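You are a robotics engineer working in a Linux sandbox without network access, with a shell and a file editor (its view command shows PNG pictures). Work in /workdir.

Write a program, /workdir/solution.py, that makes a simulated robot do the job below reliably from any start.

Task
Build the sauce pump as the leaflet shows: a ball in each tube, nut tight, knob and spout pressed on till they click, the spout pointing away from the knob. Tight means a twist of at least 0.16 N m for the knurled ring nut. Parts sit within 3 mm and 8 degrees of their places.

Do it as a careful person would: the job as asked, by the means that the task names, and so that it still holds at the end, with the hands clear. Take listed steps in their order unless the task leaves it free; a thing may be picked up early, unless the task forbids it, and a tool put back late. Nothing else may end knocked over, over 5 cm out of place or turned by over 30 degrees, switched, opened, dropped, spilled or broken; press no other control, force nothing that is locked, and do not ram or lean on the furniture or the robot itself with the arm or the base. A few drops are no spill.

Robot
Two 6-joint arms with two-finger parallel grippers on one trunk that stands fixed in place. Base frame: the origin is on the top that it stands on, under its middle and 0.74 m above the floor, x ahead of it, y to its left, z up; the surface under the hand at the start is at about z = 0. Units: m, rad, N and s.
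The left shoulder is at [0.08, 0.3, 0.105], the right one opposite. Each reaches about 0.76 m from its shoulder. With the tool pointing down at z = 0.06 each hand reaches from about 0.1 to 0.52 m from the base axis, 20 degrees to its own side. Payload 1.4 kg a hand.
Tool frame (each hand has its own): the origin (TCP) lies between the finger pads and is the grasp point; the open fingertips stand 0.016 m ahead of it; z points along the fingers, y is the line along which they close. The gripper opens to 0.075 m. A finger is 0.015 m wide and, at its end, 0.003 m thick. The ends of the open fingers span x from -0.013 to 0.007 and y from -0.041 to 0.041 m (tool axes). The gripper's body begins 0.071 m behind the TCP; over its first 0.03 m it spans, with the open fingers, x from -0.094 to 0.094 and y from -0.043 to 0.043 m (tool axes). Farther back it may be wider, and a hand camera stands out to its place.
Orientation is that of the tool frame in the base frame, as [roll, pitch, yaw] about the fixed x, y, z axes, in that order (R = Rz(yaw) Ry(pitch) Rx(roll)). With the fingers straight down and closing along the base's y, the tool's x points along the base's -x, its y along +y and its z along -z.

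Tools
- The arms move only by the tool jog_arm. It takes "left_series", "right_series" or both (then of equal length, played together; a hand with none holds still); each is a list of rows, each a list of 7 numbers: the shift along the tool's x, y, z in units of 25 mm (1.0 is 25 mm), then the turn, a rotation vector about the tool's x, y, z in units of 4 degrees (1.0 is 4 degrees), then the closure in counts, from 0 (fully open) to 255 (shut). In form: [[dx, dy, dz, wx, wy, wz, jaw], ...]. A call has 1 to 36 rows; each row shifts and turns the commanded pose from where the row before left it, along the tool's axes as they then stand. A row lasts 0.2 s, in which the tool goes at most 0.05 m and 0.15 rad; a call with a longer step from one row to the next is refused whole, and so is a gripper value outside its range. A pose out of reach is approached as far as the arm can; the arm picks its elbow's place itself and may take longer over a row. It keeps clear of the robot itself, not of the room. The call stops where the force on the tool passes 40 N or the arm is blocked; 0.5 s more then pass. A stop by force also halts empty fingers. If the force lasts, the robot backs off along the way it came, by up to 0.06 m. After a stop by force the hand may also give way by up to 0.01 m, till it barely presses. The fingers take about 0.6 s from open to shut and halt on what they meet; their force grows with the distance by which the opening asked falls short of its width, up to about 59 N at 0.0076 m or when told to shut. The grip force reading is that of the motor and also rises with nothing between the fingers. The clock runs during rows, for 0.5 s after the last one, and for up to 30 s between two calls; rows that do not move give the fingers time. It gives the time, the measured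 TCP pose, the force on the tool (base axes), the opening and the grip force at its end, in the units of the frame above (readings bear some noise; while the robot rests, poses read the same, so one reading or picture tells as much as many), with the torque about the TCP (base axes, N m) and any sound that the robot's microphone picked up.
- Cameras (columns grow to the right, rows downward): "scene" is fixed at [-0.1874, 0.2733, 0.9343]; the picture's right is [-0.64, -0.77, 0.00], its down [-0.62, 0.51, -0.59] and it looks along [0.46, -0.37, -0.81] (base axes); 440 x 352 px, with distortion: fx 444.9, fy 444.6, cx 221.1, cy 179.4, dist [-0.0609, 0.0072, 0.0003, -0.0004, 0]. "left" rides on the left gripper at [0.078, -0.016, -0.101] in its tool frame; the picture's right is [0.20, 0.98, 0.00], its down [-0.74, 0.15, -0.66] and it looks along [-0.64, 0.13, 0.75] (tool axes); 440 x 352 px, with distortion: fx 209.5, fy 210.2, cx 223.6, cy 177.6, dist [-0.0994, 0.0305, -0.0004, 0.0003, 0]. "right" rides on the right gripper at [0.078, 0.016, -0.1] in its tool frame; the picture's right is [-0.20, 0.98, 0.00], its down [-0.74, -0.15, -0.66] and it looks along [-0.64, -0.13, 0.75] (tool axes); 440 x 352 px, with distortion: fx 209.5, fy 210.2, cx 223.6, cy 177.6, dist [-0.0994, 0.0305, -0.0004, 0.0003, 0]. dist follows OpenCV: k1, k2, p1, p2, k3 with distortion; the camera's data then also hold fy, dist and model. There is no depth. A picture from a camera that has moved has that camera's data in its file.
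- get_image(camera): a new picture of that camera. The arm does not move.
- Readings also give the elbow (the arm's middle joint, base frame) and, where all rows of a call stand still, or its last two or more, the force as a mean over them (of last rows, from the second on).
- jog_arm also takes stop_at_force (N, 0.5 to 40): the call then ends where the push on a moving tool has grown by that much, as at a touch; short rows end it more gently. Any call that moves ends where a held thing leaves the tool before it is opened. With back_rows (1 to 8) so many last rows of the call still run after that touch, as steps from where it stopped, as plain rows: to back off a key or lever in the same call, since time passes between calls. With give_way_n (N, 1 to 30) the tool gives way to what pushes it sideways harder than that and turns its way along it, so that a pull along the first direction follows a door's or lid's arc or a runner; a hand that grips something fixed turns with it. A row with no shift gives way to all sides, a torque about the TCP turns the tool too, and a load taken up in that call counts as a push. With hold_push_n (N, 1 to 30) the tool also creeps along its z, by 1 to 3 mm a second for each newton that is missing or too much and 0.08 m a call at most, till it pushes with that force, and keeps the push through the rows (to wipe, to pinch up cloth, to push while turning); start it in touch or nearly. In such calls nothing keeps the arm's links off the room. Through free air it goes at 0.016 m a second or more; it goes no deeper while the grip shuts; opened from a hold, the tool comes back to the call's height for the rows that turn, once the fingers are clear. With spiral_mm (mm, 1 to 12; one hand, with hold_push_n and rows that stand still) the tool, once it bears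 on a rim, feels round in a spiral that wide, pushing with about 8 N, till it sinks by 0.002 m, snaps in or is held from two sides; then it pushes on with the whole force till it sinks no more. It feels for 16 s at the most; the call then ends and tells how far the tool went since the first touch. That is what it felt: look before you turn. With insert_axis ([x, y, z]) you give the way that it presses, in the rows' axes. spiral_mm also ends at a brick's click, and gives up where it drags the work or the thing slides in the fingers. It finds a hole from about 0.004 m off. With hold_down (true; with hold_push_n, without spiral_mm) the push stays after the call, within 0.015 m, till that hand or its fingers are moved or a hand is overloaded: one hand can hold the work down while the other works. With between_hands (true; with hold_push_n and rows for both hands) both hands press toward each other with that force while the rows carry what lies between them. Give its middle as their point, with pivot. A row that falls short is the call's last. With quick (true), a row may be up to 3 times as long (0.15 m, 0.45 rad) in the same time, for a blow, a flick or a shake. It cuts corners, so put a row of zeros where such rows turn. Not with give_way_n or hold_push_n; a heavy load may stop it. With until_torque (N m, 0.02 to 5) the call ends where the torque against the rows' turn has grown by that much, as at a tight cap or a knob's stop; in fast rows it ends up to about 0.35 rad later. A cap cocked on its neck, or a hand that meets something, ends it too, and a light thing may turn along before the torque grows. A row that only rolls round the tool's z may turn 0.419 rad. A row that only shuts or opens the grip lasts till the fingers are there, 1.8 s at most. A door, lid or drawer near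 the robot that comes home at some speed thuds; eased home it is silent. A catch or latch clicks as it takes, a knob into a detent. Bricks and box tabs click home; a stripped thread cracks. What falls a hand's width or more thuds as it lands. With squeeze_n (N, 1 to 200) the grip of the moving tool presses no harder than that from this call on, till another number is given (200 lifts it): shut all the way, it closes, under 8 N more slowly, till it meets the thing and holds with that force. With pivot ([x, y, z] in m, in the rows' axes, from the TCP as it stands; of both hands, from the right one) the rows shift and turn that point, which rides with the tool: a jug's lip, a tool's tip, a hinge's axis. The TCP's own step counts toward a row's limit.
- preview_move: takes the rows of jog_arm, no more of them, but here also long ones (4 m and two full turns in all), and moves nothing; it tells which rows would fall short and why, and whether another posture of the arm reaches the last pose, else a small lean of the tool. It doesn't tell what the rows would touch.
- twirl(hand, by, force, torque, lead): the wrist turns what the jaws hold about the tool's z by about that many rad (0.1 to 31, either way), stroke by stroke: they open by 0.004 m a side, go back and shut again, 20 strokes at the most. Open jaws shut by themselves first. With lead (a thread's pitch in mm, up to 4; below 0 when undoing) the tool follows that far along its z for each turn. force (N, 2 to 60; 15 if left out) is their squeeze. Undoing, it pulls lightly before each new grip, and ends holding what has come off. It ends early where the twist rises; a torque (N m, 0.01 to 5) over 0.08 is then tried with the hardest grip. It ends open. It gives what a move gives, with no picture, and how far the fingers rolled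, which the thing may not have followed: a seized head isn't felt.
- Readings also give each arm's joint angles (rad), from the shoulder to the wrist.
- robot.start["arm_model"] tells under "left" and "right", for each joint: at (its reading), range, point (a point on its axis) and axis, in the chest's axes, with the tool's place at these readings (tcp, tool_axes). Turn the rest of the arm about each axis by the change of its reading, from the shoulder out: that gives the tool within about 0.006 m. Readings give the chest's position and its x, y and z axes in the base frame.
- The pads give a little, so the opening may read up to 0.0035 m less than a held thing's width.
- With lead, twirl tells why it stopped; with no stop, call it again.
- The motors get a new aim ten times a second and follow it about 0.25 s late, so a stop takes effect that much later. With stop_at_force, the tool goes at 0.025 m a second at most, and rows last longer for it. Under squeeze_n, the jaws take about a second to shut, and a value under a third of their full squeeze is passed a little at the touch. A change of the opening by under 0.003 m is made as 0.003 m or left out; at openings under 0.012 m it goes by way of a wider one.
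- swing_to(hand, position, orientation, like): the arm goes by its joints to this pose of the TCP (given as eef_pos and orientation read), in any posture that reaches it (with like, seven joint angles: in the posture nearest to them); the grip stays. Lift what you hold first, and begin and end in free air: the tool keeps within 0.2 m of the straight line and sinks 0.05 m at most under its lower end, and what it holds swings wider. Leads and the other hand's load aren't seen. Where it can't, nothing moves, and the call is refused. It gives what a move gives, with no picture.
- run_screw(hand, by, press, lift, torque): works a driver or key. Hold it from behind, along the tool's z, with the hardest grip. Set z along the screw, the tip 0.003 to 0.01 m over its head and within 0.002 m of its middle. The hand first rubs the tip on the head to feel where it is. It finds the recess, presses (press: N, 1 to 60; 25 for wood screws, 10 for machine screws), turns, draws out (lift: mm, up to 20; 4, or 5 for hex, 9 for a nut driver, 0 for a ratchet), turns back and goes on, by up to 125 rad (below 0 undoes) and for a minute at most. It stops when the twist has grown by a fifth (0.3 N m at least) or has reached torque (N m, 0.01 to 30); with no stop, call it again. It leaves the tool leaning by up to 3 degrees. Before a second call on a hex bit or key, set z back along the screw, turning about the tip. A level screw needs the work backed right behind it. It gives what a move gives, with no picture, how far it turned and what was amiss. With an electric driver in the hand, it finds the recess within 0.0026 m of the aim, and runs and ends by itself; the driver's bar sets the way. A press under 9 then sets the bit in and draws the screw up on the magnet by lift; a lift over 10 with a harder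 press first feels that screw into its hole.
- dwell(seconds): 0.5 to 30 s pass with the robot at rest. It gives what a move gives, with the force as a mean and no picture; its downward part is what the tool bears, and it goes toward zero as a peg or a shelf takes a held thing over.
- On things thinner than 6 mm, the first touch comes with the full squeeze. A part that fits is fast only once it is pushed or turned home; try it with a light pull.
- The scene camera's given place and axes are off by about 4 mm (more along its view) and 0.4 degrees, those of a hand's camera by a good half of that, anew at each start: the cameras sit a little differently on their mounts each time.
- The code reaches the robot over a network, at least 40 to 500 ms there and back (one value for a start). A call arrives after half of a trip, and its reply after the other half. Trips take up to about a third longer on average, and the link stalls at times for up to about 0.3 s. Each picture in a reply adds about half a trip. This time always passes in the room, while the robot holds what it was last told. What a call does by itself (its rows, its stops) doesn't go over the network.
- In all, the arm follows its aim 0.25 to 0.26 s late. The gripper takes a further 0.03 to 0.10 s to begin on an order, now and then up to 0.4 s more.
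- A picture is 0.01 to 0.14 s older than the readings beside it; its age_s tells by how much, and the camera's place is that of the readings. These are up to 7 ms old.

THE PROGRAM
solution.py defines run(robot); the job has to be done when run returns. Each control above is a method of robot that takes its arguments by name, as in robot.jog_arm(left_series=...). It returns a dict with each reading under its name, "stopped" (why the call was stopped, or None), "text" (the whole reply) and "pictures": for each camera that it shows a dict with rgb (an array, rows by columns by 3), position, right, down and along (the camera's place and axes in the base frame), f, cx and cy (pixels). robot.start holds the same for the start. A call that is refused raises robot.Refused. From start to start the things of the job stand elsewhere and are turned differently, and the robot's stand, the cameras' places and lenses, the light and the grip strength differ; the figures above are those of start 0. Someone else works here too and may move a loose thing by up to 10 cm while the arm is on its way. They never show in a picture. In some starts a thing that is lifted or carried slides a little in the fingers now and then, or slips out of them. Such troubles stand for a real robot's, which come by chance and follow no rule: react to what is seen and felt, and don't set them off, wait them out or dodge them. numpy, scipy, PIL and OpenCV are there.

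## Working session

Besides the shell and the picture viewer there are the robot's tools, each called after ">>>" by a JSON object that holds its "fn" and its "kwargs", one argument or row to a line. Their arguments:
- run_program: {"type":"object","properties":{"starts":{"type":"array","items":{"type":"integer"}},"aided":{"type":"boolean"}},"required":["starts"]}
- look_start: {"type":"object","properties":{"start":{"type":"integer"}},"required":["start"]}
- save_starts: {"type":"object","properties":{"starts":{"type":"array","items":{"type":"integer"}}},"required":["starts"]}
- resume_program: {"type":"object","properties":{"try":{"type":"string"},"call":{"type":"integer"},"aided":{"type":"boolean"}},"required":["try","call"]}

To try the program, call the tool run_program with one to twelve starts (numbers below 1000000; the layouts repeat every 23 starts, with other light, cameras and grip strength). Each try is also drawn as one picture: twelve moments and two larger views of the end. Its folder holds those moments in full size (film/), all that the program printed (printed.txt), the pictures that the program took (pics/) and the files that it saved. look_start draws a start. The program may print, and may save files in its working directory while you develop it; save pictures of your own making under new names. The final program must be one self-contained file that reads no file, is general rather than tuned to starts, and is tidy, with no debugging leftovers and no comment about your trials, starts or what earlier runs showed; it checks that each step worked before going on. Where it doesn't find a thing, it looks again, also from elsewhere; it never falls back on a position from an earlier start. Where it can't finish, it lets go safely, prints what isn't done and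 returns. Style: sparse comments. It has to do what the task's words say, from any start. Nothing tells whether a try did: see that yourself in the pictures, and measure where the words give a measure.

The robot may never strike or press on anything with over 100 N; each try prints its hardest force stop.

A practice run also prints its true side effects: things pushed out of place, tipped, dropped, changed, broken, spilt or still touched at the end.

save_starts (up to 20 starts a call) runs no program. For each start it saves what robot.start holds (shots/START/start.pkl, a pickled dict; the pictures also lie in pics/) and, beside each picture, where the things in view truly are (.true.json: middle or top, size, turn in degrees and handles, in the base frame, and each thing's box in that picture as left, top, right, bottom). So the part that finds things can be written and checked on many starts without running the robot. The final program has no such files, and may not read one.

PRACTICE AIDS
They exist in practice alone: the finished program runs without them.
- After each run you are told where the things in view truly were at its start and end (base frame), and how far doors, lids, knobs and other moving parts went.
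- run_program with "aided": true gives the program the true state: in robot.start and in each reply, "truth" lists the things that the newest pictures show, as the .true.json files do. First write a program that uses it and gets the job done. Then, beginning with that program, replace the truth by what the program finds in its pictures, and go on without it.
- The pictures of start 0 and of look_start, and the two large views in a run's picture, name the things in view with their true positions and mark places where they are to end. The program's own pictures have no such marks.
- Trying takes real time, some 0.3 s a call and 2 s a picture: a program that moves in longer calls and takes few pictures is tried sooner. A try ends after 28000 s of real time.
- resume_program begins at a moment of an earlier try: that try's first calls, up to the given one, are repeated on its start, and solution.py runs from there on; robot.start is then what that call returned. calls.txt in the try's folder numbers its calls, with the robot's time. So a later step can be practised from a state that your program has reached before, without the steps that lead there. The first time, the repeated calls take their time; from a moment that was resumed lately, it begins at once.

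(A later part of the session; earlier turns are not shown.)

```bash
cd /workdir && cat src/80_find.py
```

```text
# ---------------------------------------------------------------- finding things

CELLS = grid(np.arange(-0.1, 0.95, 0.02), np.arange(-0.9, 0.9, 0.02), [0])
PROP = Shape([block((-215, -96, 0), (215, 110, 5)), block((-215, 50, 255), (215, 60, 265))], step=10)
FIXTURES = [(Shape([skin], step=8), np.eye(4)) for skin in (
    lathe([(72, 0), (72, 20)]), lathe([(34, 0), (34, 300)], -20),
    *(block((20, y - 104, 0), (100, y + 104, 14)) for y in (-300, 300)),
    *(lathe([(45, 0), (45, 120)], 60, y) for y in (-300, 300)))]


def tint(view, table, colour):
    """How well each pixel has the colour, judged against the table's."""
    if colour == "steel":
        return view.matte / np.float32(255)
    red, light, blue = np.moveaxis(chroma(cv2.GaussianBlur(view.rgb, (0, 0), 0.8)) - table, -1, 0)

    def near(r, b):
        return np.exp(-((red - r) ** 2 + (blue - b) ** 2) / 0.009)

    if colour == "red":
        return np.clip((red - 0.5) / 0.3, 0, 1)
    return near(*TAN) if colour == "tan" else near(0.11, 0.15) * np.clip((light + 0.2) / 0.3, 0, 1)


class Clues:
    """The edges and colours of a view that no known thing explains."""

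    def __init__(self, view, kind, things, table):
        self.view, self.kind = view, kind
        taken, back = np.uint8(~view.free), inv(view.T)
        known = [(t.kind.shape, t.where()) for t in things if t.kind is not BOARD or kind is CROCK]
        for shape, T in view.others + FIXTURES + known + [(PROP, t.T) for t in things if t.kind is LEAFLET]:
            view.cover(taken, put(back @ T, shape.P), 3)
        rims = np.zeros_like(taken)
        for T in (t.T for t in things if t.kind is BOARD):
            uv = view.project(put(T, BOARD.shape.P[view.visible_edges(BOARD.shape, T, [])]))
            for spot in np.round(uv[view.sees(uv)]).astype(int).tolist():
                cv2.circle(rims, spot, 2, 1, -1)
        self.open = np.float32(taken == 0)
        self.tint = np.float32(tint(view, table, kind.colour) * self.open)
        self.field = np.float32(view.edge_field(kind.shape.layer) * (self.open * (rims == 0))[..., None])

    def spots(self, heights):
        """Points at some of these heights that lie on the edges of coloured patches."""
        weights = (size(self.field) ** 2 * cv2.dilate(self.tint, np.ones((3, 3))) ** 2).ravel().astype(float) + 1e-12
        heights = heights[:int(5 * weights.sum()) + 1]
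        pixel = RANDOM.choice(len(weights), len(heights), p=weights / weights.sum())
        rays = self.view.rays(np.c_[pixel % self.open.shape[1], pixel // self.open.shape[1]])
        far = (heights - self.view.T[2, 3]) / rays[:, 2]
        return (self.view.T[:3, 3] + rays * far[:, None])[(far > 0) & (far < 0.45 + 4 * self.kind.shape.radius)]

    def vote(self, P):
        uv = self.view.project(P)
        return pick(cv2.dilate(self.tint, np.ones((3, 3))) - 0.4 * self.open, uv)[:, 0] * self.view.sees(uv)

    def worth(self, T):
        """How much the view can tell of the kind at the poses T."""
        middle = put(inv(self.view.T) @ T, self.kind.shape.middle)
        inside = (abs(self.view.lens(middle) - [220, 125]) < [220, 125] + 200 * self.kind.shape.radius / size(middle)[:, None])
        return inside.all(1) * np.minimum((0.27 + 2 * self.kind.shape.radius) / size(middle), 1.15) ** 2

    def rate(self, T, blur, points=48):
        """Over the samples of each pose: the share that shows, and the sums of edge and of colour found."""
        kind, M = self.kind, inv(self.view.T) @ T
        directions, index = np.unique(((inv(M)[:, :3, 3] - kind.shape.middle) @ DIRECTIONS.T).argmax(1), return_inverse=True)
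        samples = np.array([kind.aspect(d)[:, :points] for d in directions])[index]
        edge, ahead, face, halo = np.moveaxis(self.view.lens(put(np.float32(M)[:, None], samples)), 1, 0)
        along = size(ahead - edge)
        along /= along.sum(1, keepdims=True) + 1e-9
        field = cv2.GaussianBlur(self.field, (0, 0), blur) * max(blur, 1.3)
        found = np.clip(-(pick(field, edge) * doubled(unit(ahead - edge))).sum(2), -0.5, 1)
        shown = pick(self.open, edge)[..., 0] * along
        smooth = cv2.GaussianBlur(self.tint - 0.5 * self.open, (0, 0), blur / 2)
        colour = (pick(smooth, face) - 0.6 * (pick(smooth, halo) + 0.5 * pick(self.open, halo))).mean((1, 2))
        return shown.sum(1), (found * along).sum(1), colour


def merit(clues, T, blur, points=48):
    total, weight = np.zeros(len(T)), np.full(len(T), 0.5)
    for clue in clues:
        worth = clue.worth(T)
        i = np.flatnonzero(worth > 0.15)
        if len(i):
            shown, edge, colour = clue.rate(T[i], blur, points)
            total[i] += worth[i] * (edge - 0.25 * shown + 0.9 * colour)
            weight[i] += worth[i] * shown
    return total / np.sqrt(weight * (weight + 2))


def distinct(T, score, keep, apart, each):
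    """The best poses, with at most so many of them in any one cell."""
    order = np.argsort(-score)[:40 * keep]
    cell = np.round(T[order, :2, 3] / apart) @ [1, 1000]
    rank = np.tril(cell[:, None] == cell).sum(1)
    return order[rank <= each][:keep]


class Scout(Room):
    """Looks for the things."""

    def __init__(self, robot):
        super().__init__(robot)
        self.views, self.table, self.rim = [], {}, None

    def on_table(self, P):
        far = np.min([size(P[..., :2] - [0.06, 0.3 * arm.side]) for arm in self.arms], 0)
        inside = (P[..., :2] @ self.rim[:, :2].T + self.rim[:, 2]).max(-1) < -0.01
        for leaflet in self.all_of(LEAFLET):
            inside &= (self.before_wall(P) > 0.175) | (abs((P - leaflet.T[:3, 3]) @ leaflet.T[:3, 0]) > 0.24)
        return inside & (far > 0.08) & (size(P[..., :2]) > 0.075) & (P[..., 0] > 0.02) & (self.before_wall(P) > 0.08)

    def note_table(self):
        """Learns the table's colour in each camera, and from that how far the table goes."""
        middle = (abs(CELLS[:, :2] - [0.3, 0]) < [0.2, 0.45]).all(1)
        seen = [(v, v.sees(v.project(CELLS)) & (size(CELLS - v.T[:3, 3]) < 0.9), chroma(pick(v.rgb, v.project(CELLS))))
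                for v in self.views]
        for arm in {v.arm for v in self.views}:
            self.table[arm] = np.median(np.vstack([c[ok & middle] for v, ok, c in seen if v.arm is arm]), 0)
        votes = sum(ok * np.where(size((c - self.table[v.arm])[:, ::2]) < 0.07, 1, -1) for v, ok, c in seen)
        top = cv2.morphologyEx(np.uint8(votes > 0).reshape(len(np.unique(CELLS[:, 0])), -1), cv2.MORPH_OPEN, np.ones((3, 3)))
        self.rim = ConvexHull(CELLS[(top.ravel() > 0) | middle, :2]).equations

    def part_from_ground(self, views):
        for board in self.all_of(BOARD):
            for view in views:
                view.part_from_ground(self.table[view.arm], board.T)

    def hunt(self, kind, views, skip, near, count, finest):
        """The likeliest poses of a kind in the views, best first, each with its merit."""
        known = [t for t in self.things if t is not skip and not t.missed_in]
        clues = [Clues(view, kind, known, self.table[view.arm]) for view in views]
        boards = [t.T for t in known if t.kind is BOARD]
        taken = cKDTree(np.vstack([POLE[:1, :2]] + [put(t.where(), t.kind.points)[:, :2] for t in known if t.kind is not BOARD]))
        odds = np.array([0.5] + [0.5 / (len(kind.rests) - 1)] * (len(kind.rests) - 1) if len(kind.rests) > 1 else [1])

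        def grounded(T, lift):
            near_board = sum((abs(put(inv(B), put(T, kind.shape.middle))[:, :2]) < [0.135, 0.08]).all(1) for B in boards)
            lift = np.clip(lift, 0, 0.016 * near_board * (kind.shape.radius < 0.07))
            T[:, 2, 3] += lift - put(T, kind.corners)[..., 2].min(1) * (kind is not LEAFLET) - T[:, 2, 3] * (kind is LEAFLET)
            return T, lift

        def allowed(T):
            middle = put(T, kind.shape.middle)
            for crock in (t.T for t in known if t.kind is CROCK):
                middle[(abs(put(inv(crock), middle)[:, :2]) < [0.072, 0.047]).all(1)] = 0
            for board in boards * (kind is BALL):
                middle[(size(put(inv(board), middle)[:, None, :2] * 1000 - PEGS[:, :2]) < PEGS[:, 2] + 4).any(1)] = 0
            good = self.on_table(middle) & (taken.query(middle[:, :2], distance_upper_bound=0.01)[0] > 0.0055 * kind.lathed)
            return good & (near is None or size(middle[:, :2] - near[0][:2]) < near[1])

        rest = RANDOM.choice(len(odds), count, p=odds)
        T = about(2, RANDOM.uniform(0, 2 * np.pi, count)) @ kind.rests[rest]
        T = nudge(T, RANDOM.normal(size=(count, 6)) * kind.wobble[rest, None] * [0, 0, 0, 1, 1, 0])
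        T[:, 2, 3] = -put(T, kind.corners)[..., 2].min(1)
        P = put(T, RANDOM.choice(kind.shape.P, (count, 1)))[:, 0]
        spots = np.vstack([clue.spots(P[:, 2] + 0.01 * RANDOM.integers(2, size=count) * bool(boards)) for clue in clues])
        spots = spots[self.on_table(spots) & (near is None or size(spots[:, :2] - near[0][:2]) < near[1] + kind.shape.radius)]
        votes = np.maximum(sum(clue.vote(spots) for clue in clues), 0) ** 2 if len(spots) else np.zeros(1)
        if not votes.any():
            return []
        spots, order = RANDOM.choice(spots, count, p=votes / votes.sum()), np.argsort(P[:, 2])
        i = order[np.searchsorted(P[order, 2], spots[:, 2] - RANDOM.uniform(0, 0.01, count)).clip(0, count - 1)]
        i = np.where(RANDOM.random(count) < 0.3, np.arange(count), i)
        (T, lift), rest = grounded(shift(*(spots - P[i])[:, :2].T) @ T[i], RANDOM.choice([0, 0.01], count)), rest[i]
        coarsest = float(np.clip(kind.shape.radius * 70, 1.3, 7))
        for stage, keep in enumerate((150, 80, 50, 30, 20, 5)):
            blur = coarsest * (finest / coarsest) ** (stage / 5)
            score = merit(clues, T, blur, 24 if stage == 0 else 48) - 10 * ~allowed(T)
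            best = distinct(T, score, keep, 0.03, max(keep // 6, 1))
            if keep == 5:
                return [(score[i], T[i], kind.wobble[rest[i]]) for i in best]
            i = np.r_[best, RANDOM.choice(best, 1000)]
            step = RANDOM.normal(size=(len(i), 6)) * blur * 0.0016 * RANDOM.uniform(0.3, 1, (len(i), 1))
            step[:len(best)] = 0
            step[:, 3:] /= kind.shape.radius * 0.7
            step[:, 3:5] *= kind.wobble[rest[i], None] > 0
            centre = shift(*kind.shape.middle)
            (T, lift), rest = grounded(nudge(T[i] @ centre, step) @ inv(centre), lift[i] + step[:, 2]), rest[i]

    def confirm(self, kind, T, wobble, views, skip=None, spread=0.0):
        """Fits a pose that the hunt gave. Returns the share of the outline found, its length, and the fitted pose."""
        others = [(t.kind.shape, t.where()) for t in self.things if t is not skip and not t.missed_in]
        hull = put(T, kind.hull)
        views = sorted(views, key=lambda v: -v.sees(v.project(hull)).mean() / size(hull.mean(0) - v.T[:3, 3]) ** 2)[:5]
        turn = 0.003 / kind.shape.radius
        spans = np.r_[[0.003 + spread / 4] * 3, [turn * (wobble > 0) + 0.001 + spread] * 2, turn + spread]
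        own = doubt(T, spans, hull.mean(0))
        camera = [doubt(T, np.repeat([0.0007, 0.002], 3), v.T[:3, 3]) for v in views]
        S = np.kron(np.ones((len(views),) * 2), own) + block_diag(*camera)
        x, _, _, support, length, _ = fit([(v, kind.shape, T, others) for v in views], S)
        return support @ length / (length.sum() + 1e-9), length.sum(), nudge(T, length @ x / (length.sum() + 1e-9))

    def best_guess(self, kind, views, skip=None, near=None, spread=0.0, count=8000):
        """Merit, share of the outline found, pose and wobble of the best find."""
        finds = [(0.0, 0.0, None, 0.0)]
        for score, T, wobble in self.hunt(kind, views, skip, near, count, 3 if spread else 1.2)[:3]:
            support, length, fitted = self.confirm(kind, T, wobble, views, skip, spread)
            if score > 0.02 and length > 30:
                finds.append((score, support, T if spread else fitted, wobble))
        return max(finds, key=lambda find: find[0] + find[1])

    def rest(self, thing, T, across):
        """Takes a thing to lie on the table or the board, at about T."""
        kind = thing.kind
        if size(T[:3, 3] - thing.T[:3, 3]) > 0.01:
            thing.blind_spots = []
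        if kind.lathed and kind.flips and T[2, 2] < 0:
            T = T @ about(0, np.pi) @ shift(z=-2 * kind.shape.middle[2])
        turn = 0.0 if kind.lathed else across / kind.shape.radius
        if lean(T) < 0.12:
            T = shift(T[0, 3], T[1, 3], 0.01 * (T[2, 3] > 0.005)) @ about(2, yaw(T))
            spans = resting(across, turn) if kind.shape.radius > 0.035 else [across, across, 0.001, 0.01, 0.01, 0]
            self.reset(thing, T, spans)
        else:
            self.reset(thing, T, np.repeat([across, across / kind.shape.radius], 3), put(T, kind.shape.middle))

    def look(self, arm, focus=None):
        """Takes a picture and measures all that shows in it. Tells whether the thing in focus is there."""
        view = self.photograph(arm)
        self.part_from_ground([view])
        if arm.held is not None:
            self.loosen([arm.held], [0.0003, 0.0001, 0.0003, 0.005, 0.01, 0.005], np.zeros(3))
        apart = [t for t in self.things if t is focus or t.hand is not None]
        seen = self.observe(view, [t for t in self.things if t not in apart])
        for thing in apart:
            seen.update(self.observe(view, [thing]))
        for thing, there in seen.items():
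            if there:
                thing.missed_in = None
            elif thing.hand is None:
                thing.miss(view)
        self.views = self.views[-39:] + [view]
        return seen.get(focus)

    def coverage(self, view, cameras, cells):
        """How well cameras like that of the view, at these poses, show the cells."""
        Q, eye = put(inv(cameras), cells), cameras[..., None, :3, 3]
        good = view.sees(view.lens(Q)) * np.minimum(0.27 / np.maximum(Q[..., 2], 0.01), 1) ** 2
        for crock in self.all_of(CROCK):
            for z in (0.03, 0.07, CROCK_TOP):
                P = put(inv(crock.T), cells + (eye - cells) * z / eye[..., 2:])
                good = good * ((abs(P[..., :2]) > [0.08, 0.055]).any(-1) | (cells[:, 2] > 0.1))
        return good * np.minimum(unit(eye - cells)[..., 2] / 0.75, 1) ** 2

    def look_at(self, cells, need, near=0.24, far=0.4, arms=None, focus=None):
        """Moves to where the cells show best, as weighted by their need, and looks."""
        options = []
        for arm in arms or [a for a in self.arms if a.usable]:
            q, cameras = self.outlooks(arm, cells[RANDOM.choice(len(cells), 300, p=need / need.sum())], near, far, 8000)
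            high = np.flatnonzero(arm.frames(q)[3][:, 2, 3] > TALLEST + 0.04)[:300]
            gain = self.coverage(arm.first_view, cameras[high], cells) @ need
            gain *= 1 if arm.held is None else 0.01 / max(arm.held.kind.shape.radius, 0.02)
            gain *= (1 if arm.parked else 1.3) / (1 + 0.4 * size((q[high] - arm.q) * SWEEP))
            order = np.argsort(-gain)
            i = self.first_clear(arm, q[high[order]], 0.02, TALLEST)
            if i is not None:
                options.append((gain[order[i]], arm, q[high[order[i]]]))
        if not options:
            raise Trouble("no camera gets a view")
        _, arm, q = max(options, key=lambda option: option[0])
        self.park(self.other(arm))
        self.travel(arm, q)
        return self.look(arm, focus)

    def look_over(self, thing, T):
        """Looks from a new side at the place of a thing at T."""
        corners, radius = put(T, thing.kind.corners), thing.kind.shape.radius
        return self.look_at(corners, np.ones(len(corners)), 0.2 + radius, 0.3 + radius, focus=thing)

    def explore(self, views, near=None, arms=None):
        """Looks at what the views have shown least of."""
        cells = CELLS[self.on_table(CELLS) & (self.before_wall(CELLS) > 0.15)]
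        reach = np.min([size(cells[:, :2] - [0.06, 0.3 * a.side]) for a in arms or self.arms], 0)
        need = np.where((reach < 0.58) & (abs(cells[:, 1] + 0.12) < 0.54) & (cells[:, 0] > 0.07), 1, 0.05)
        if near is not None:
            need = np.exp(-(size(cells[:, :2] - near[0][:2]) / near[1]) ** 2)
        for view in views:
            need = need * (1 - 0.6 * self.coverage(view, view.T, cells))
        most = np.argsort(-need)[:600]
        self.look_at(cells[most], need[most] + 1e-9, arms=arms)

    def locate(self, thing, since, near=None, tries=12):
        """Finds a loose thing in the views from the given one on, with more of them till it is sure."""
        kind, eyed = thing.kind, []
        for attempt in range(tries):
            views = self.views[self.views.index(since) if since in self.views else 0:]
            score, support, T, _ = self.best_guess(kind, views, thing, near, count=5000 if kind.lathed else 10000)
            sureness = score + support - kind.least
            looks = sum(T is not None and size(put(T, kind.shape.middle) - P) < 0.008 for P in eyed)
            if support > kind.least + 0.03 and sureness > (0.42, 0.33, 0.25)[min(looks, 2)] + 0.15 * (kind is BALL):
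                self.rest(thing, T, 0.003)
                thing.missed_in = None
                if kind is LID:
                    self.turn_about(thing, views)
                return
            with contextlib.suppress(Trouble):
                if sureness > 0.1 and looks < 3 and attempt % 4 < 3:
                    eyed.append(put(T, kind.shape.middle))
                    self.look_over(thing, T)
                else:
                    self.explore(views, near)
            if near is not None and attempt > 2:
                near = near[0], near[1] * 1.3
        raise Trouble(f"the {kind.name} is not to be found")

    def landmark(self, kind, views):
        """Finds a large thing in a single view, for which the arm need not be calibrated."""
        def amount(view):
            below = view.rays(grid(np.arange(2, ROWS, 5), np.arange(2, 440, 5))[:, ::-1])[:, 2] < -0.3
            return Clues(view, kind, self.things, self.table[view.arm]).tint[2::5, 2::5].ravel() @ below

        finds = [self.best_guess(kind, [view], spread=0.04, count=5000) for view in sorted(views, key=amount)[-7:]]
        finds = [(score * support ** 2, T) for score, support, T, _ in finds if score > 0.1 and support > 0.45]
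        if finds:
            weights, T = (np.array(part) for part in zip(*finds))
            apart = size(T[:, None, :2, 3] - T[:, :2, 3]) + 0.2 * abs(np.sin(yaw(T)[:, None] - yaw(T)))
            self.add(kind, T[(np.exp(-(apart / 0.05) ** 2) @ weights).argmax()], resting(0.025, 0.08))
        return bool(finds)

    def agreement(self, thing, T, views):
        """How many pixels of the outline the views would confirm if the thing lay at T, less those they would not."""
        others, total = [(t.kind.shape, t.where()) for t in self.things if t is not thing], 0.0
        for view in views:
            _, offset, weight, length = view.evidence(thing.kind.shape, T, view.visible_edges(thing.kind.shape, T, others), 2)
            total += weight @ np.exp(-(offset / 1.5) ** 2) - 0.2 * length
        return total

    def turn_about(self, thing, views):
        """Settles which way round a nearly symmetric thing lies. Tells whether it had to be turned."""
        turned = thing.T @ about(2, np.pi)
        wrong = self.agreement(thing, turned, views) > self.agreement(thing, thing.T, views)
        if wrong:
            thing.T = turned
        return wrong

    def look_round(self, arm):
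        for heading, tilt in ((0, 0.8), (0.6, 0.8), (1.1, 0.6)):
            q = self.stance(arm, heading, tilt)
            if self.first_clear(arm, q[None], 0.02, TALLEST) is not None:
                with contextlib.suppress(Trouble):
                    self.travel(arm, q)
                    self.views.append(self.photograph(arm))
                    if arm.first_view is None:
                        arm.first_view, arm.usable = self.views[-1], True
                        self.sight_fingers(arm.first_view)
        self.note_table()

    def survey(self):
        left, right = self.arms
        for arm in self.arms:
            self.park(arm)
        self.things, self.views = [], []
        self.unlearn()
        self.look_round(left)
        self.landmark(LEAFLET, self.views)
        self.park(left)
        self.look_round(right)
        for arm, count in ((right, 8), (left, 4)):
            for _ in range(count * arm.usable):
                with contextlib.suppress(Trouble):
                    self.explore(self.views, arms=[arm])
        self.note_table()
        self.chart()

    def chart(self):
        for kind in (BOARD, LEAFLET):
            if not self.all_of(kind) and not self.landmark(kind, self.views):
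                raise Trouble(f"the {kind.name} is not to be found")
        self.calibrate(self.views)
        self.part_from_ground(self.views)
        for kind in (CROCK, KNOB, LID):
            score, support, T, _ = self.best_guess(kind, self.views)
            if score > 0.3 and support > kind.least:
                self.rest(self.add(kind, T, resting(0)), T, 0.003)
        for _ in range(2):
            self.calibrate(self.views)
            if not any([self.turn_about(t, self.views) for t in self.things if t.kind in (BOARD, LID)]):
                break
        self.note_table()
        self.part_from_ground(self.views)
        self.things = self.things[:2]
        for kind in (CROCK, KNOB, LID, BODY, PLUNGER, NUT, COLLAR, COLLAR, SPOUT, SPRING, BALL, BALL):
            self.locate(self.add(kind, shift(z=-1), resting(0)), None)
            if kind in (LID, NUT):
                self.review(self.views)
```

```bash
cd /workdir && cat src/85_hands.py
```

```text
# ---------------------------------------------------------------- handling things

TIPS = np.array([[0.006, 0, 0.016], [-0.009, 0, 0.016], [-0.02, 0, 0]])
HOVER = 0.05
HOPS = np.array([(0, 0), (0, 0), (2.2, 0), (-2.2, 0), (0, 2), (0, -2), (4.2, 0), (-4.2, 0)]) / 1000
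TIGHT = 0.36  # N m at the wrist; well over what is asked, since the reading is rough


class Seat:
    """Where a part is to go: poses in the frame of a base thing, each with a cost.

    It comes down from `clear` above them and meets a close fit at `entry`, round the top of `guide` if there is one.
    """

    def __init__(self, base, T, entry, clear=None, cost=0.0, guide=None, tolerance=0.0008):
        self.tolerance, self.aside = tolerance, np.zeros(2)
        self.base, self.T, self.entry, self.clear, self.guide = base, T, entry, clear or entry, guide
        self.cost = cost + np.zeros(len(T))

    def poses(self):
        return self.T if self.base is None else self.base.T @ self.T


class Grasps:
    """Ways to grip a kind that rests at T: the tool's poses in its frame, the holds and the costs."""

    def __init__(self, kind, T, ground):
        rows = []
        for hold in kind.holds:
            frame = T @ hold.frame
            level = np.arctan2(-frame[2, 1], -frame[2, 0]) if abs(frame[2, 2]) < 0.97 and not hold.flat else 0.0
            a = grid(level + all_round(2 if hold.flat else 24), np.radians(np.arange(-150, 151, 5 if hold.flat else 7.5)))
            G = about(2, a[:, 0]) @ about(1, np.pi + a[:, 1]) @ shift(0.002)
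            W = frame @ G
            down = np.maximum(-W[:, 2, 2], 0.1)
            depth = np.maximum((ground + 0.001 - put(W, TIPS)[..., 2].min(1)) / down, hold.deepest)
            depth = np.maximum(depth, (-hold.below - put(G, TIPS)[..., 2].min(1)) / np.maximum(-G[:, 2, 2], 0.3))
            swing = (np.cross(put(T, kind.shape.middle) - frame[:3, 3], UP) * W[:, :3, 1]).sum(1)
            cost = hold.cost + 1.5 * (1 - down) + 4 * abs(W[:, 2, 1]) + 150 * kind.mass * abs(swing) + (depth / 0.012) ** 4
            good = (down > 0.45) & (abs(W[:, 2, 1]) < 0.55) & (depth < 0.0135)
            rows.append(((hold.frame @ G @ shift(z=-depth))[good], cost[good], np.full(good.sum(), hold)))
        self.T, self.cost, self.holds = (np.concatenate(part) for part in zip(*rows))


def strain(arm, poses, least=0.05):
    """A cost for the arm's taking all of these poses of the tool, and its joint readings at the first."""
    q = np.array([arm.solve(T, exact=False) for T in poses])
    room = leeway(q).min(0)
    cost = 0.06 / np.maximum(room, 0.01) + 0.5 * (q[0, ..., 4] - np.pi / 2) ** 2 + 0.4 * q[0, ..., 1].clip(0) ** 2
    cost = cost + 3 * np.maximum(poses[0][..., 2, :3] @ arm.mount[:3, 2] + 0.4, 0)  # a level view tells little
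    return np.where(room > least, cost, np.inf), q


def over(T, height):
    return shift(z=height) @ T


class Hands(Scout):
    """Picks things up and puts them into their seats."""

    def __init__(self, robot):
        super().__init__(robot)
        self.built = []

    def pick_costs(self, arm, T, grasps, check=True):
        """The cost of each grasp of a thing at T, and the opening that it leaves room for."""
        W = T[..., None, :, :] @ grasps.T
        cost, q = strain(arm, [W, W @ shift(z=-HOVER), over(W, 0.03)])
        cost, opening = cost + grasps.cost, np.zeros(cost.shape)
        if check:
            clearance, best = self.obstacles(arm, parked=True), np.full(len(cost), np.inf)
            widths = np.array([hold.width for hold in grasps.holds])
            for width, spare in grid(np.unique(widths), [0.02, 0.012, 0.007]):
                i = np.flatnonzero(np.isfinite(cost) & (widths == width) & (best > 0.3))
                if len(i):
                    exact = arm.solve(W[i])
                    room = clearance(exact, width + spare, tips=0.008)
                    room = np.minimum(room, clearance((exact + q[1, i]) / 2, width + spare, tips=0.008))
                    tight = np.where(room > 0.001, 0.004 / np.maximum(room, 1e-4) - 0.4, np.inf)
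                    opening[i[tight < best[i]]] = width + spare
                    best[i] = np.minimum(best[i], tight)
            cost = cost + best
        return cost, opening

    def seat_costs(self, arm, seat, G, least=0.06):
        W = seat.poses()[:, None] @ G
        cost, q = strain(arm, [W, over(W, seat.clear + 0.012)], least)
        return cost + seat.cost[:, None] + 1.5 * (1 + W[..., 2, 2]), q

    def best_place(self, arm, thing, seat, G, widths, cost, least=0.06):
        """The cheapest pair of a seat's pose and a grasp that leaves the hand clear: cost and both indices."""
        total, q = self.seat_costs(arm, seat, G, least)
        total, clearance, best = total + cost, self.obstacles(arm, [thing], parked=True), (np.inf, 0, 0)
        order = np.argsort(total.ravel())[:min(np.isfinite(total).sum(), 1500)]
        for first in range(0, len(order), 60):
            m, g = np.unravel_index(order[first:first + 60], total.shape)
            if total[m[0], g[0]] > best[0] - 0.1:
                break
            for width in np.unique(widths[g]):
                i, j = m[widths[g] == width], g[widths[g] == width]
                W = over(seat.poses()[i] @ G[j], 0.003)
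                room = np.minimum(clearance(arm.solve(W), width + 0.008, tips=0.008), clearance(q[1, i, j], width))
                value = np.where(room > 0, total[i, j] + 0.002 / np.maximum(room, 0.001), np.inf)
                best = min(best, (value.min(), i[value.argmin()], j[value.argmin()]))
        return best

    def spare_places(self, thing):
        """Free places on the table for a thing to be gripped anew, in the rest that is nearest to how it lies."""
        kind, T = thing.kind, thing.where() if thing.hand is None else thing.lay
        if T[2, 2] > 0.6 and kind is not SPOUT:
            T = np.eye(4)
        T = shift(*-put(T, kind.shape.middle)[:2], -put(T, kind.corners)[:, 2].min()) @ T
        spots = RANDOM.uniform([0.1, -0.55, 0], [0.5, 0.4, 0], (900, 3))
        M = pose(spots) @ about(2, RANDOM.uniform(0, 2 * np.pi, len(spots))) @ T
        taken = cKDTree(np.vstack([put(t.where(), t.kind.points)[:, :2] for t in self.things if t is not thing]
                                  + [circle(0.07, 0, x, y)[:, :2] for x, y in ((0, 0), (0.06, 0.3), (0.06, -0.3))]))
        P = put(M, kind.corners)
        room = taken.query(P[..., :2], distance_upper_bound=0.07)[0].clip(0, 0.07).min(1)
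        room = np.minimum(room, taken.query(spots[:, :2])[0] - 0.7 * size(P - spots[:, None])[..., :2].min(1))
        good = np.flatnonzero((room > 0.02) & self.on_table(P).all(1) & (self.before_wall(spots) > 0.22))[:120]
        return Seat(None, M[good], 0, 0.02, 0.03 / room[good], tolerance=0.002), Grasps(kind, T, 0.0)

    def plan(self, thing, seat):
        """The next leg of the cheapest way into the seat: arm, grasp, hold, opening, seat and the index of its pose."""
        if thing.hand is None:
            grasps = Grasps(thing.kind, thing.T, float(self.ground(put(thing.T, thing.kind.holds[0].frame[:3, 3]))))
            G, holds, least = grasps.T, grasps.holds, 0.06
            picks = {arm: self.pick_costs(arm, thing.T, grasps) for arm in self.arms if arm.usable}
        else:
            G, holds, least = inv(thing.T)[None], [thing.hold], 0.015
            picks = {thing.hand: (np.zeros(1), np.zeros(1))}
        widths = np.array([hold.width for hold in holds])

        def legs(to, extra):
            places = [(self.best_place(arm, thing, to, G, widths, cost, least), arm) for arm, (cost, _) in picks.items()]
            return [(cost + extra, arm, G[g], holds[g], picks[arm][1][g], to, m) for (cost, m, g), arm in places]

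        options = legs(seat, 0)
        if min(option[0] for option in options) > (6 if thing.hand is None else 20):
            spare, again = self.spare_places(thing)
            onward = [self.pick_costs(arm, spare.T, again, False)[0] + self.seat_costs(arm, seat, again.T)[0].min(0)
                      for arm in self.arms if arm.usable]
            spare.cost += np.min(onward, (0, 2), initial=40)
            options += legs(spare, 0.5)
        best = min(options, key=lambda option: option[0])
        if not np.isfinite(best[0]):
            raise Trouble(f"no hand can take the {thing.kind.name} to its place")
        return best[1:]

    def sight(self, arm, thing):
        """Makes sure that a thing is where it is thought to be, give or take a little."""
        if self.look(arm, thing):
            return True
        if thing.hand is None:
            self.loosen([thing], resting(0.004, 0 if thing.kind.lathed else 0.08))
        elif thing.kind is not BALL:
            self.loosen([thing], [0.005, 0, 0.005, 0.03, 0.2, 0.05], thing.contact)
        there = self.observe(self.views[-1], [thing], thing.hand is not None).get(thing)
        if there:
            thing.missed_in = None
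        return there

    def watch(self, place):
        """Stops the work if a thing is missing that may now be in the way at this place."""
        for thing in self.things:
            if thing.missed_in and size((thing.T[:3, 3] - place)[:2]) < 0.25:
                raise Trouble(f"the {thing.kind.name} has moved")

    def pick(self, arm, thing, G, hold, opening):
        self.come_over(arm, thing, thing.T @ G @ shift(z=-HOVER), opening)
        self.touch_up(arm, thing, lambda: thing.T @ G @ shift(z=-0.022), 0.002)
        self.touch_up(arm, thing, lambda: thing.T @ G, 0.0013)
        self.grip(arm, thing, G, hold)
        arm.trail = []
        arm.drive(arm.line(over(arm.frames(arm.goal)[3], 0.03), 0.008))
        arm.trail = []
        self.check_hold(arm)

    def touch_up(self, arm, thing, goal, tolerance):
        """Goes to a pose near the thing, till a look from there agrees."""
        for _ in range(3):
            arm.reach(goal(), tolerance)
            if thing.hand is None:
                self.look(arm, thing)
                thing.missed_in = None
            else:
                self.check_hold(arm)
            self.watch(arm.tool()[:3, 3])
            if size(gap(arm.tool(), goal())[:3]) < 1.4 * tolerance:
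                break

    def grip(self, arm, thing, G, hold):
        tool = arm.tool()
        arm.set_jaw(0, thing.kind.squeeze)
        if abs(arm.width - hold.width + 0.0015) > 0.004:
            self.release(arm, hold.width + 0.02)
            thing.missed_in = self.views[-1]
            raise Trouble(f"the fingers missed the {thing.kind.name}")
        meant = inv(G) @ hold.frame
        T = nudge(meant, gap(meant, inv(tool) @ thing.T @ hold.frame) * [1, 0, 1, 0, 1, 0]) @ inv(hold.frame)
        thing.lay, thing.hand, thing.hold, thing.contact, arm.held = thing.T, arm, hold, meant[:3, 3], thing
        droop = 0.01 + 0.3 * thing.kind.mass
        spans = [0.0012, 0.0003, 0.0012] + [0 if thing.kind is BALL else turn for turn in (droop, droop + 0.02, droop)]
        self.reset(thing, T, spans, thing.contact)

    def has_hold(self, arm):
        return arm.width > max(arm.held.hold.width - 0.007, 0.0006)

    def check_hold(self, arm):
        if not self.has_hold(arm):
            raise Trouble(f"the {arm.held.kind.name} has slipped out")
        self.sight(arm, arm.held)

    def release(self, arm, opening):
        thing = arm.held
        if thing is not None:
            T, thing.hand, arm.held = thing.where(), None, None
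            self.reset(thing, T, np.repeat([0.002, 0.03 * (thing.kind is not BALL)], 3))
            arm.bias = arm.bias / 2
        arm.set_jaw(opening)

    def withdraw(self, arm, far=HOVER):
        """Backs the open hand off along its fingers, as far as the arm can."""
        start = arm.frames(arm.goal)[3]
        path = arm.solve(start @ shift(z=-np.arange(0.01, far + 0.005, 0.01)))
        path = path[np.cumprod(leeway(path) > 0) > 0]
        if len(path):
            arm.drive(path)
        arm.trail = []

    def aligned(self, arm, seat, index, height):
        """The tool's pose that has the held thing so high over its seat."""
        thing, T = arm.held, seat.poses()[index]
        if seat.guide is not None:
            top = put(seat.guide.T, 2 * seat.guide.kind.shape.middle)
            T = shift(*(top - T[:3, 3])[:2] * np.clip(height / seat.entry, 0, 1)) @ T
        return shift(*seat.aside, height) @ T @ inv(thing.T)

    def lower(self, arm, seat, index):
        """Brings the held thing over its seat, feels it into the fit and lets it down."""
        self.park(self.other(arm))
        self.travel(arm, arm.solve(self.aligned(arm, seat, index, seat.clear + 0.012)))
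        self.check_hold(arm)
        self.watch(seat.poses()[index][:3, 3])
        if seat.clear > seat.entry + 0.01:
            self.touch_up(arm, arm.held, lambda: self.aligned(arm, seat, index, seat.clear + 0.006), 0.002)
        depth = about(2, yaw(arm.tool()))[:2, :2]
        for hop in HOPS:
            seat.aside = depth @ hop
            self.touch_up(arm, arm.held, lambda: self.aligned(arm, seat, index, seat.entry + 0.005), seat.tolerance)
            if self.sink(arm, seat, index, max(seat.entry - 0.007, 0), 0.003) and self.sink(arm, seat, index, 0, 0.006):
                return
            arm.drive(arm.line(self.aligned(arm, seat, index, seat.entry + 0.008), 0.005), shake=1.0)
            self.unsettle()
        raise Trouble(f"the {arm.held.kind.name} does not go in")

    def height(self, arm, seat, index):
        return arm.held.where()[2, 3] - seat.poses()[index][2, 3]

    def sink(self, arm, seat, index, to, slack):
        """Lets the held thing down to a height over its seat, circling with a light push where it catches."""
        for radius in (0.0015, 0.0025, 0.0035, None):
            left = self.height(arm, seat, index)
            while left > to + 0.001:
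                heights = np.linspace(left, max(to, left - 0.016), 7)[1:]
                arm.drive(arm.solve(np.array([self.aligned(arm, seat, index, h) for h in heights])), shake=1.5)
                left = self.height(arm, seat, index)
                if heights[-1] == to or left > heights[-1] + 0.007:
                    break
            if left < to + slack or (not seat.entry and left < 0.006):
                return True
            if radius and seat.entry:
                a = np.linspace(0, 3 * np.pi, 16)
                ring = shift(*(radius * np.sin(np.linspace(0.5, np.pi, 16)) ** 0.5 * [np.cos(a), np.sin(a)]))
                path = arm.solve(ring @ self.aligned(arm, seat, index, left - 0.002))
                arm.drive(path, arm.effort(path, -2 * UP, arm.held.T[:3, 3]), shake=1.5)
        return False

    def unsettle(self):
        """Allows for the crock having been pushed a little, with all that is in it."""
        self.loosen(self.built, [0.001, 0.001, 0, 0, 0, 0.015])
        for thing in self.built[1:]:
            self.loosen([thing], [0.0004, 0.0004, 0.0002, 0.004, 0.004, 0.006 * (not thing.kind.lathed)])

    def bring(self, thing, seat):
        """Takes a thing to its seat, by way of the table if it needs another grip, and keeps hold of it there."""
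        for _ in range(8):
            arm, G, hold, opening, to, index = self.plan(thing, seat)
            if thing.hand is None:
                self.pick(arm, thing, G, hold, opening)
                continue
            self.lower(arm, to, index)
            if to is seat:
                return arm, index
            self.leave(arm)
            self.watch(thing.T[:3, 3])
        raise Trouble(f"the {thing.kind.name} does not come into a good grip")

    def put_down(self, arm):
        thing = arm.held
        spare = self.spare_places(thing)[0]
        cost, index, _ = self.best_place(arm, thing, spare, inv(thing.T)[None], np.array([thing.hold.width]), 0, 0.015)
        if not np.isfinite(cost):
            raise Trouble(f"there is no room for the {thing.kind.name}")
        self.lower(arm, spare, index)
        self.leave(arm)

    def leave(self, arm):
        """Lets go of a thing that has been set on the table."""
        thing = arm.held
        self.release(arm, thing.hold.width + 0.02)
        self.withdraw(arm)
        self.rest(thing, thing.T, 0.003)
        if not self.sight(arm, thing):
            thing.miss(self.views[-1])

    def round_grip(self, thing, centre, width, turns):
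        """The best arm, and its tool's poses about a point, to grip an upright thing and turn it through these angles."""
        a = grid(all_round(48), np.radians(np.arange(-60, 61, 6)))
        G = about(2, a[:, :1] + turns) @ about(1, np.pi + a[:, 1:]) @ shift(0.002)
        W, options = shift(*centre) @ G, []
        for arm in (each for each in self.arms if each.usable):
            with_it, without = (self.obstacles(arm, skip, parked=True) for skip in ([], [thing]))
            cost, q = strain(arm, [W, W @ shift(z=-0.02)])
            smooth = (abs(np.diff(q[0], axis=1)) < 0.5).all((1, 2))
            cost = np.where(smooth, cost.mean(1) + 3 * abs(a[:, 1]), np.inf)
            i = np.argsort(cost)[:min(np.isfinite(cost).sum(), 400)]
            if len(i):
                near = np.minimum(*(with_it(arm.solve(T), width + 0.02) for T in (W[i, 0], W[i, 0] @ shift(z=-0.02))))
                for k, room in list(zip(i[near > 0.002], near[near > 0.002]))[:60]:
                    room = min(room, without(arm.solve(W[k]), width + 0.02).min())
                    if room > 0.002:
                        options.append((cost[k] + 0.008 / room, arm, G[k]))
        return min(options, key=lambda option: option[0], default=(0, None, None))[1:]

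    def come_over(self, arm, thing, T, opening):
        self.park(self.other(arm))
        arm.jaw, planned = 255 * (1 - opening / OPEN), thing.T
        self.travel(arm, arm.solve(T))
        there = self.sight(arm, thing)
        if there is False or not (there or thing in self.built):
            thing.miss(self.views[-1])
        self.watch(planned[:3, 3])
        if size(gap(planned, thing.T)[:3]) > 0.008:
            raise Trouble(f"the {thing.kind.name} is not quite where it was")

    def swivel(self, arm, angle):
        """Turns the held thing about its upright axis."""
        axis, turns = shift(*arm.held.where()[:3, 3]), np.linspace(0, angle, int(abs(angle) / 0.07) + 2)[1:]
        path = arm.solve(axis @ about(2, turns) @ inv(axis) @ arm.frames(arm.goal)[3])
        if (leeway(path) < -0.02).any():
            raise Trouble(f"the {arm.name} arm does not reach")
        arm.drive(path, shake=1.0)

    def stroke(self, arm, path, twist):
        """Turns along the path, pressing lightly, till the twist is high. Tells whether it was, and how far it got."""
        lead, done, width = arm.effort(path, -5 * UP, np.zeros(3)), 0, arm.width
        while done < len(path) - 1 and twist <= TIGHT and arm.width > width - 0.002:
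            part = slice(done + 1, done + (2 if twist > 0.18 else 4))
            arm.drive(path[part], lead[part])
            done += len(path[part])
            twist = STIFFNESS[5] * (-arm.side * (arm.aim - lead[done] - arm.q)[5] - FRICTION[5])
        arm.drive(arm.q)
        return twist > TIGHT, done

    def clicked(self):
        return any(sound in arm.heard for arm in self.arms for sound in ("snap", "click"))

    def press(self, arm):
        """Pushes the held thing straight down, ever harder, till it clicks."""
        start, point, force = arm.frames(arm.goal)[3], arm.held.T[:3, 3], 0
        while force < 38 and not self.clicked():
            force += 3
            path = arm.solve(over(start, np.full(4, put(arm.tool(), point)[2] - put(start, point)[2])))
            arm.drive(path, arm.effort(path, -force * UP, point), shake=1.0)
        path = np.linspace(arm.goal, arm.solve(over(start, -0.002)), 6)
        arm.drive(path, arm.effort(path, np.outer(np.linspace(-force, 0, 6), UP), point))
```

```bash
cd /workdir && cat src/90_job.py; cat dev/p_main.py; cat mk.sh build.sh
```

```text
# ---------------------------------------------------------------- the job

ANY_WAY = about(2, all_round(24))
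# Where the parts' feet come to rest, above that of the body.
BALL_SEAT, SPRING_SEAT, PLUNGER_SEAT, LID_SEAT = 0.016, 0.032, 0.082, CROCK_TOP - CROCK_FLOOR
NUT_START, NUT_SEAT, COLLAR_SEAT, KNOB_SEAT, SPOUT_SEAT = 0.123, 0.114, 0.138, 0.186, 0.113
ROD_TOP = PLUNGER_SEAT + 0.115


class Job(Hands):
    def one(self, kind):
        return self.all_of(kind)[0]

    def loose(self, kind):
        """The one of a kind that is in a hand, or else any that is not built in yet."""
        return max((t for t in self.all_of(kind) if t not in self.built), key=lambda t: t.hand is not None)

    def recover(self):
        """Gets the hands out of whatever they are in, and finds what is missing."""
        for arm in self.arms:
            thing = arm.held
            lost = thing is not None and not self.has_hold(arm)
            if lost:
                place = thing.where()[:3, 3]
                thing.hand = arm.held = None
                self.reset(thing, shift(*place[:2], -1), resting(0))
            if arm.usable:
                arm.retrace()
            if lost:
                arm.jaw = 0.0
                self.look(arm)
                thing.missed_in = self.views[-1]
        for thing in sorted(self.things, key=lambda t: (t.kind is not CROCK) + RANDOM.random()):
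            if thing.missed_in and thing.kind in (BOARD, LEAFLET):
                thing.missed_in = None
            elif thing.missed_in:
                self.refind(thing)

    def refind(self, thing):
        if thing in self.built[1:]:
            thing.missed_in = None
            return self.unsettle()
        since = thing.missed_in
        with contextlib.suppress(Trouble):
            if thing.T[2, 3] > -0.5 and self.look_over(thing, thing.T):
                return thing.blind_spots.append(since.T[:3, 3])
        riders, before = self.built[1:] if thing.kind is CROCK else [], thing.T
        self.things = [t for t in self.things if t not in riders]
        try:
            self.locate(thing, since, (thing.T[:3, 3], 0.13))
        finally:
            self.things += riders
        if thing.kind is CROCK:
            thing.T = thing.T @ about(2, np.pi * (before[:3, 0] @ thing.T[:3, 0] < 0))
            for rider in riders:
                rider.missed_in = None
                self.reset(rider, thing.T @ inv(before) @ rider.T, resting(0.003, 0.03 * (not rider.kind.lathed)))

    def fit_in(self, thing, seat, spare):
        arm, index = self.bring(thing, seat)
        self.release(arm, thing.hold.width + spare)
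        self.withdraw(arm)
        self.unsettle()
        return arm, index

    def build_in(self, thing, seat, drop=0.001, spare=0.012):
        """Puts a thing into its seat, where it is to sink by drop once it is let go, and sees that it has."""
        arm, index = self.fit_in(thing, seat, spare)
        T, turn = over(seat.poses()[index], -drop), 0.05 * (not thing.kind.lathed)
        self.reset(thing, T, [0.0015, 0.0015, 0.001, 0.01, 0.01, turn])
        verdicts = [self.look(arm, thing)]
        while not verdicts[-1] and len(verdicts) < 3:
            verdicts.append(self.look_over(thing, T))
        if not verdicts[-1]:
            self.loosen([thing], [0.002, 0.002, 0.008, 0.1, 0.1, 3 * turn], put(T, thing.kind.shape.middle))
            verdicts.append(self.observe(self.views[-1], [thing], sure=True).get(thing))
        off = gap(T, thing.T)
        if verdicts[-1]:
            thing.missed_in = None
        if thing.missed_in or abs(off[2]) > 0.004 or size(off[:2]) > 0.004 or lean(thing.T) > 0.1:
            raise Trouble(f"the {thing.kind.name} is not in its place")
        self.built.append(thing)

    def on_body(self, x, z, entry, turns=ANY_WAY, **options):
        """A seat at x and z of the body, whose fit begins at the height entry."""
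        return Seat(self.one(BODY), shift(x, 0, z) @ turns, entry - z, **options)

    def body(self):
        crock = self.one(CROCK)
        self.built = [crock]
        T = shift(z=CROCK_FLOOR) @ about(2, np.array([0, np.pi]))
        outward = (crock.T @ T)[:, :2, 0] @ unit(crock.T[:2, 3] - [0.06, -0.3])
        self.build_in(self.one(BODY), Seat(crock, T, 0.025, LID_SEAT, 0.5 * (1 - outward), tolerance=0.0012), 0)

    def peer(self, mouth):
        """Looks straight down into a tube."""
        options = []
        for arm in (each for each in self.arms if each.usable):
            cameras = self.outlooks(arm, mouth[None], 0.15, 0.2, 20000)[1]
            cameras[:, :3, 3] = mouth + np.outer(RANDOM.uniform(0.12, 0.2, len(cameras)), UP)
            uv = arm.first_view.lens(put(inv(cameras), mouth))
            cameras = cameras[(abs(uv - [220, 95]) < [160, 60]).all(1)]
            q = arm.solve(cameras @ inv(arm.eye()))
            q = q[leeway(q) > 0.05]
            q = q[np.argsort(size((q - arm.q) * SWEEP))]
            i = self.first_clear(arm, q, 0.015)
            if i is not None:
                options.append((size((q[i] - arm.q) * SWEEP) + arm.parked, arm, q[i]))
        if options:
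            _, arm, q = min(options, key=lambda option: option[0])
            self.park(self.other(arm))
            self.travel(arm, q, settle=True)
            self.look(arm)

    def drop_in(self, kind, x, z):
        thing = self.loose(kind)
        self.fit_in(thing, self.on_body(x, z, TUBE_TOP, tolerance=0.0013), 0.008)
        self.things.remove(thing)
        self.peer(put(self.one(BODY).T, np.array([x, 0, TUBE_TOP])))

    def first_ball(self):
        self.drop_in(BALL, BIG_TUBE, TUBE_TOP)

    def second_ball(self):
        self.drop_in(BALL, SMALL_TUBE, TUBE_TOP)

    def spring(self):
        self.drop_in(SPRING, BIG_TUBE, TUBE_TOP - 0.025)

    def plunger(self):
        self.build_in(self.one(PLUNGER), self.on_body(BIG_TUBE, PLUNGER_SEAT + 0.006, TUBE_TOP), 0.006)

    def lid(self):
        self.build_in(self.one(LID), self.on_body(0, LID_SEAT + 0.001, TUBE_TOP, np.eye(4)[None], clear=ROD_TOP - LID_SEAT))

    def nut(self):
        z = NUT_START + 0.004
        seat = self.on_body(BIG_TUBE, z, ROD_TOP - 0.014, clear=ROD_TOP - z, guide=self.one(PLUNGER))
        self.build_in(self.one(NUT), seat, 0.004)

    def tighten(self):
        nut, body = self.one(NUT), self.one(BODY)

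        def centre():
            return np.r_[put(body.T, np.array([BIG_TUBE, 0, TUBE_TOP]))[:2], nut.T[2, 3] + 0.025]

        for span in (90, 45):
            arm, G = self.round_grip(nut, centre(), 0.048, -np.radians(np.arange(0, span + 1, 7.5)))
            if arm:
                break
        else:
            raise Trouble("no hand can turn the nut")
        self.come_over(arm, nut, shift(*centre()) @ G[0] @ shift(z=-0.02), 0.068)
        firm = 0
        for _ in range(1800 // span):
            self.touch_up(arm, nut, lambda: shift(*centre()) @ G[0], 0.0015)
            try:
                arm.set_jaw(0, 30)
                if abs(arm.width - 0.046) > 0.004:
                    raise Trouble("the fingers missed the nut")
                tight, done = self.stroke(arm, arm.solve(shift(*centre()) @ G), 0.2 * firm)
            finally:
                arm.trail = []
                arm.set_jaw(0.068)
                self.unsettle()
                self.loosen([nut], [0, 0, 0.001, 0, 0, 0])
            firm = firm + 1 if tight else 0
            if firm == 2:
                break
            arm.drive(arm.solve(shift(*centre()) @ G[done::-2]))
        self.withdraw(arm)
        self.sight(arm, nut)
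        if firm < 2 or nut.T[2, 3] - body.T[2, 3] > (NUT_START + NUT_SEAT) / 2:
            raise Trouble("the nut does not come down tight")

    def collar(self):
        z = COLLAR_SEAT + 0.013 * sum(t.kind is COLLAR for t in self.built)
        self.build_in(self.loose(COLLAR), self.on_body(BIG_TUBE, z + 0.003, ROD_TOP, guide=self.one(PLUNGER)), 0.003, 0.01)

    def hush(self):
        for arm in self.arms:
            arm.heard = ""

    def knob(self):
        self.hush()
        self.build_in(self.one(KNOB), self.on_body(BIG_TUBE, KNOB_SEAT + 0.001, ROD_TOP, guide=self.one(PLUNGER)))

    def spout(self):
        self.hush()
        turns = np.radians(np.arange(-130, 131, 10))
        seat = self.on_body(SMALL_TUBE, SPOUT_SEAT + 0.001, TUBE_TOP, about(2, turns), cost=0.3 * abs(turns))
        self.build_in(self.one(SPOUT), seat, spare=0.01)

    def inspect(self, thing):
        """Sees from above which way a thing points that may have swung round on its post."""
        for turn in (0.2, 0.3, 0.6, 1.5):
            self.loosen([thing], [0, 0, 0.001, 0, 0, turn])
            if self.look_over(thing, thing.T) or self.observe(self.views[-1], [thing], sure=True).get(thing):
                thing.missed_in = None
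                if self.P[(self.slots[thing][5],) * 2] < 0.03 ** 2:
                    return
        raise Trouble(f"the {thing.kind.name} is not to be seen in its place")

    def push_home(self, thing):
        """Turns a thing that sits loosely on its post to the way the body points, if it has a way, and presses it on."""
        hold = thing.kind.holds[0]

        def lack():
            return 0.0 if thing.kind.lathed else float(yaw(inv(thing.where()) @ self.one(BODY).T))

        def centre():
            return put(thing.T, hold.frame[:3, 3])

        for _ in range(8):
            if not thing.kind.lathed:
                self.inspect(thing)
            if self.clicked() and abs(lack()) < 0.075:
                return
            for turn in lack() * np.array([1, 0.6, 0.3]):
                arm, G = self.round_grip(thing, centre(), hold.width, np.linspace(0, turn, int(abs(turn) / 0.15) + 2))
                if arm:
                    break
            else:
                raise Trouble(f"no hand can grip the {thing.kind.name} in its place")
            nearly = abs(lack()) < 0.3
            self.come_over(arm, thing, shift(*centre()) @ G[0] @ shift(z=-0.02), hold.width + 0.02)
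            self.touch_up(arm, thing, lambda: shift(*centre()) @ G[0], 0.0015)
            try:
                self.grip(arm, thing, inv(thing.T) @ shift(*centre()) @ G[0], hold)
                self.swivel(arm, lack() if nearly else turn)
                if nearly:
                    self.press(arm)
            finally:
                self.release(arm, hold.width + 0.02)
                self.withdraw(arm)
                self.unsettle()
        raise Trouble(f"the {thing.kind.name} does not click on as it should")

    def clear_hands(self):
        for arm in self.arms:
            if arm.held is not None:
                self.put_down(arm)
            self.park(arm)

    def steps(self):
        return [("finding the parts", self.survey), ("body in the crock", self.body),
                ("ball in the big tube", self.first_ball), ("ball in the small tube", self.second_ball),
                ("spring", self.spring), ("plunger", self.plunger), ("lid", self.lid), ("nut on", self.nut),
                ("nut tight", self.tighten), ("first collar", self.collar), ("second collar", self.collar),
                ("knob on", self.knob), ("knob clicked", lambda: self.push_home(self.one(KNOB))),
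                ("spout on", self.spout), ("spout turned and clicked", lambda: self.push_home(self.one(SPOUT))),
                ("hands clear", self.clear_hands)]

    def attempt(self, step, times=10):
        """Tries a step till it works. Returns what went wrong last if it never does."""
        for _ in range(times):
            try:
                self.recover()
                return step()
            except (Trouble, self.robot.Refused, ArithmeticError, LookupError, ValueError) as error:
                trouble = error
        return trouble


def run(robot):
    job = Job(robot)
    steps = job.steps()
    for k, (_, step) in enumerate(steps):
        trouble = job.attempt(step)
        if trouble:
            print(f"Stopped: {trouble}. Not done: {', '.join(name for name, _ in steps[k:-1]) or 'hands clear'}.")
            job.things = [thing for thing in job.things if not thing.missed_in or thing in job.built]
            job.attempt(job.clear_hands, 3)
            return
    print("The pump is built.")

def run(robot):
    job=start_dev(robot,RESUME[0] if RESUME else None)
    try:
        for k,(name,step) in enumerate(job.steps()):
            if RESUME and k<RESUME[1]: continue
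            dump(job,f'state{k}.pkl');say('==== STEP',k,name)
            for attempt in range(8):
                try:
                    job.recover();step();break
                except Trouble as e:
                    say('TROUBLE',e);dump(job,f'trouble{_R.n}.pkl')
                    if attempt==7: raise
            say('truth',truth_line())
            if k==1:
                for x in (BIG_TUBE,SMALL_TUBE): job.peer(put(job.one(BODY).T,np.array([x,0,TUBE_TOP])))
            if k==0: say('things',[t.kind.name+_nm(t.T) for t in job.things])
        dump(job,f'state{k+1}.pkl');say('==== STEP',k+1,'end')
    except Exception as e:
        dump(job,'fail.pkl');say(''.join(_tb.format_exc().splitlines(True)[-(1 if isinstance(e,Trouble) else 9):]));print('failed',name,repr(e))
    print('cpu',round(_time.process_time()),'calls',_R.n)
#!/bin/bash
# mk.sh [run-folder step]: dev build, optionally resuming from a saved state
cd /workdir; if [ -n "$1" ]; then echo "RESUME=('/workdir/runs/$1/state$2.pkl',$2)" > dev/_r.py; grep "STEP $2 " runs/$1/dev.txt; else echo "RESUME=None" > dev/_r.py; fi
./build.sh dev/log.py dev/trace.py dev/_r.py ${MAIN:-dev/p_main.py}
#!/bin/bash
# build.sh [dev files...]: concatenates src into solution.py (and dev/core.py for offline use)
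cd /workdir; cat src/*.py > dev/core.py; cat dev/core.py "$@" > solution.py
```

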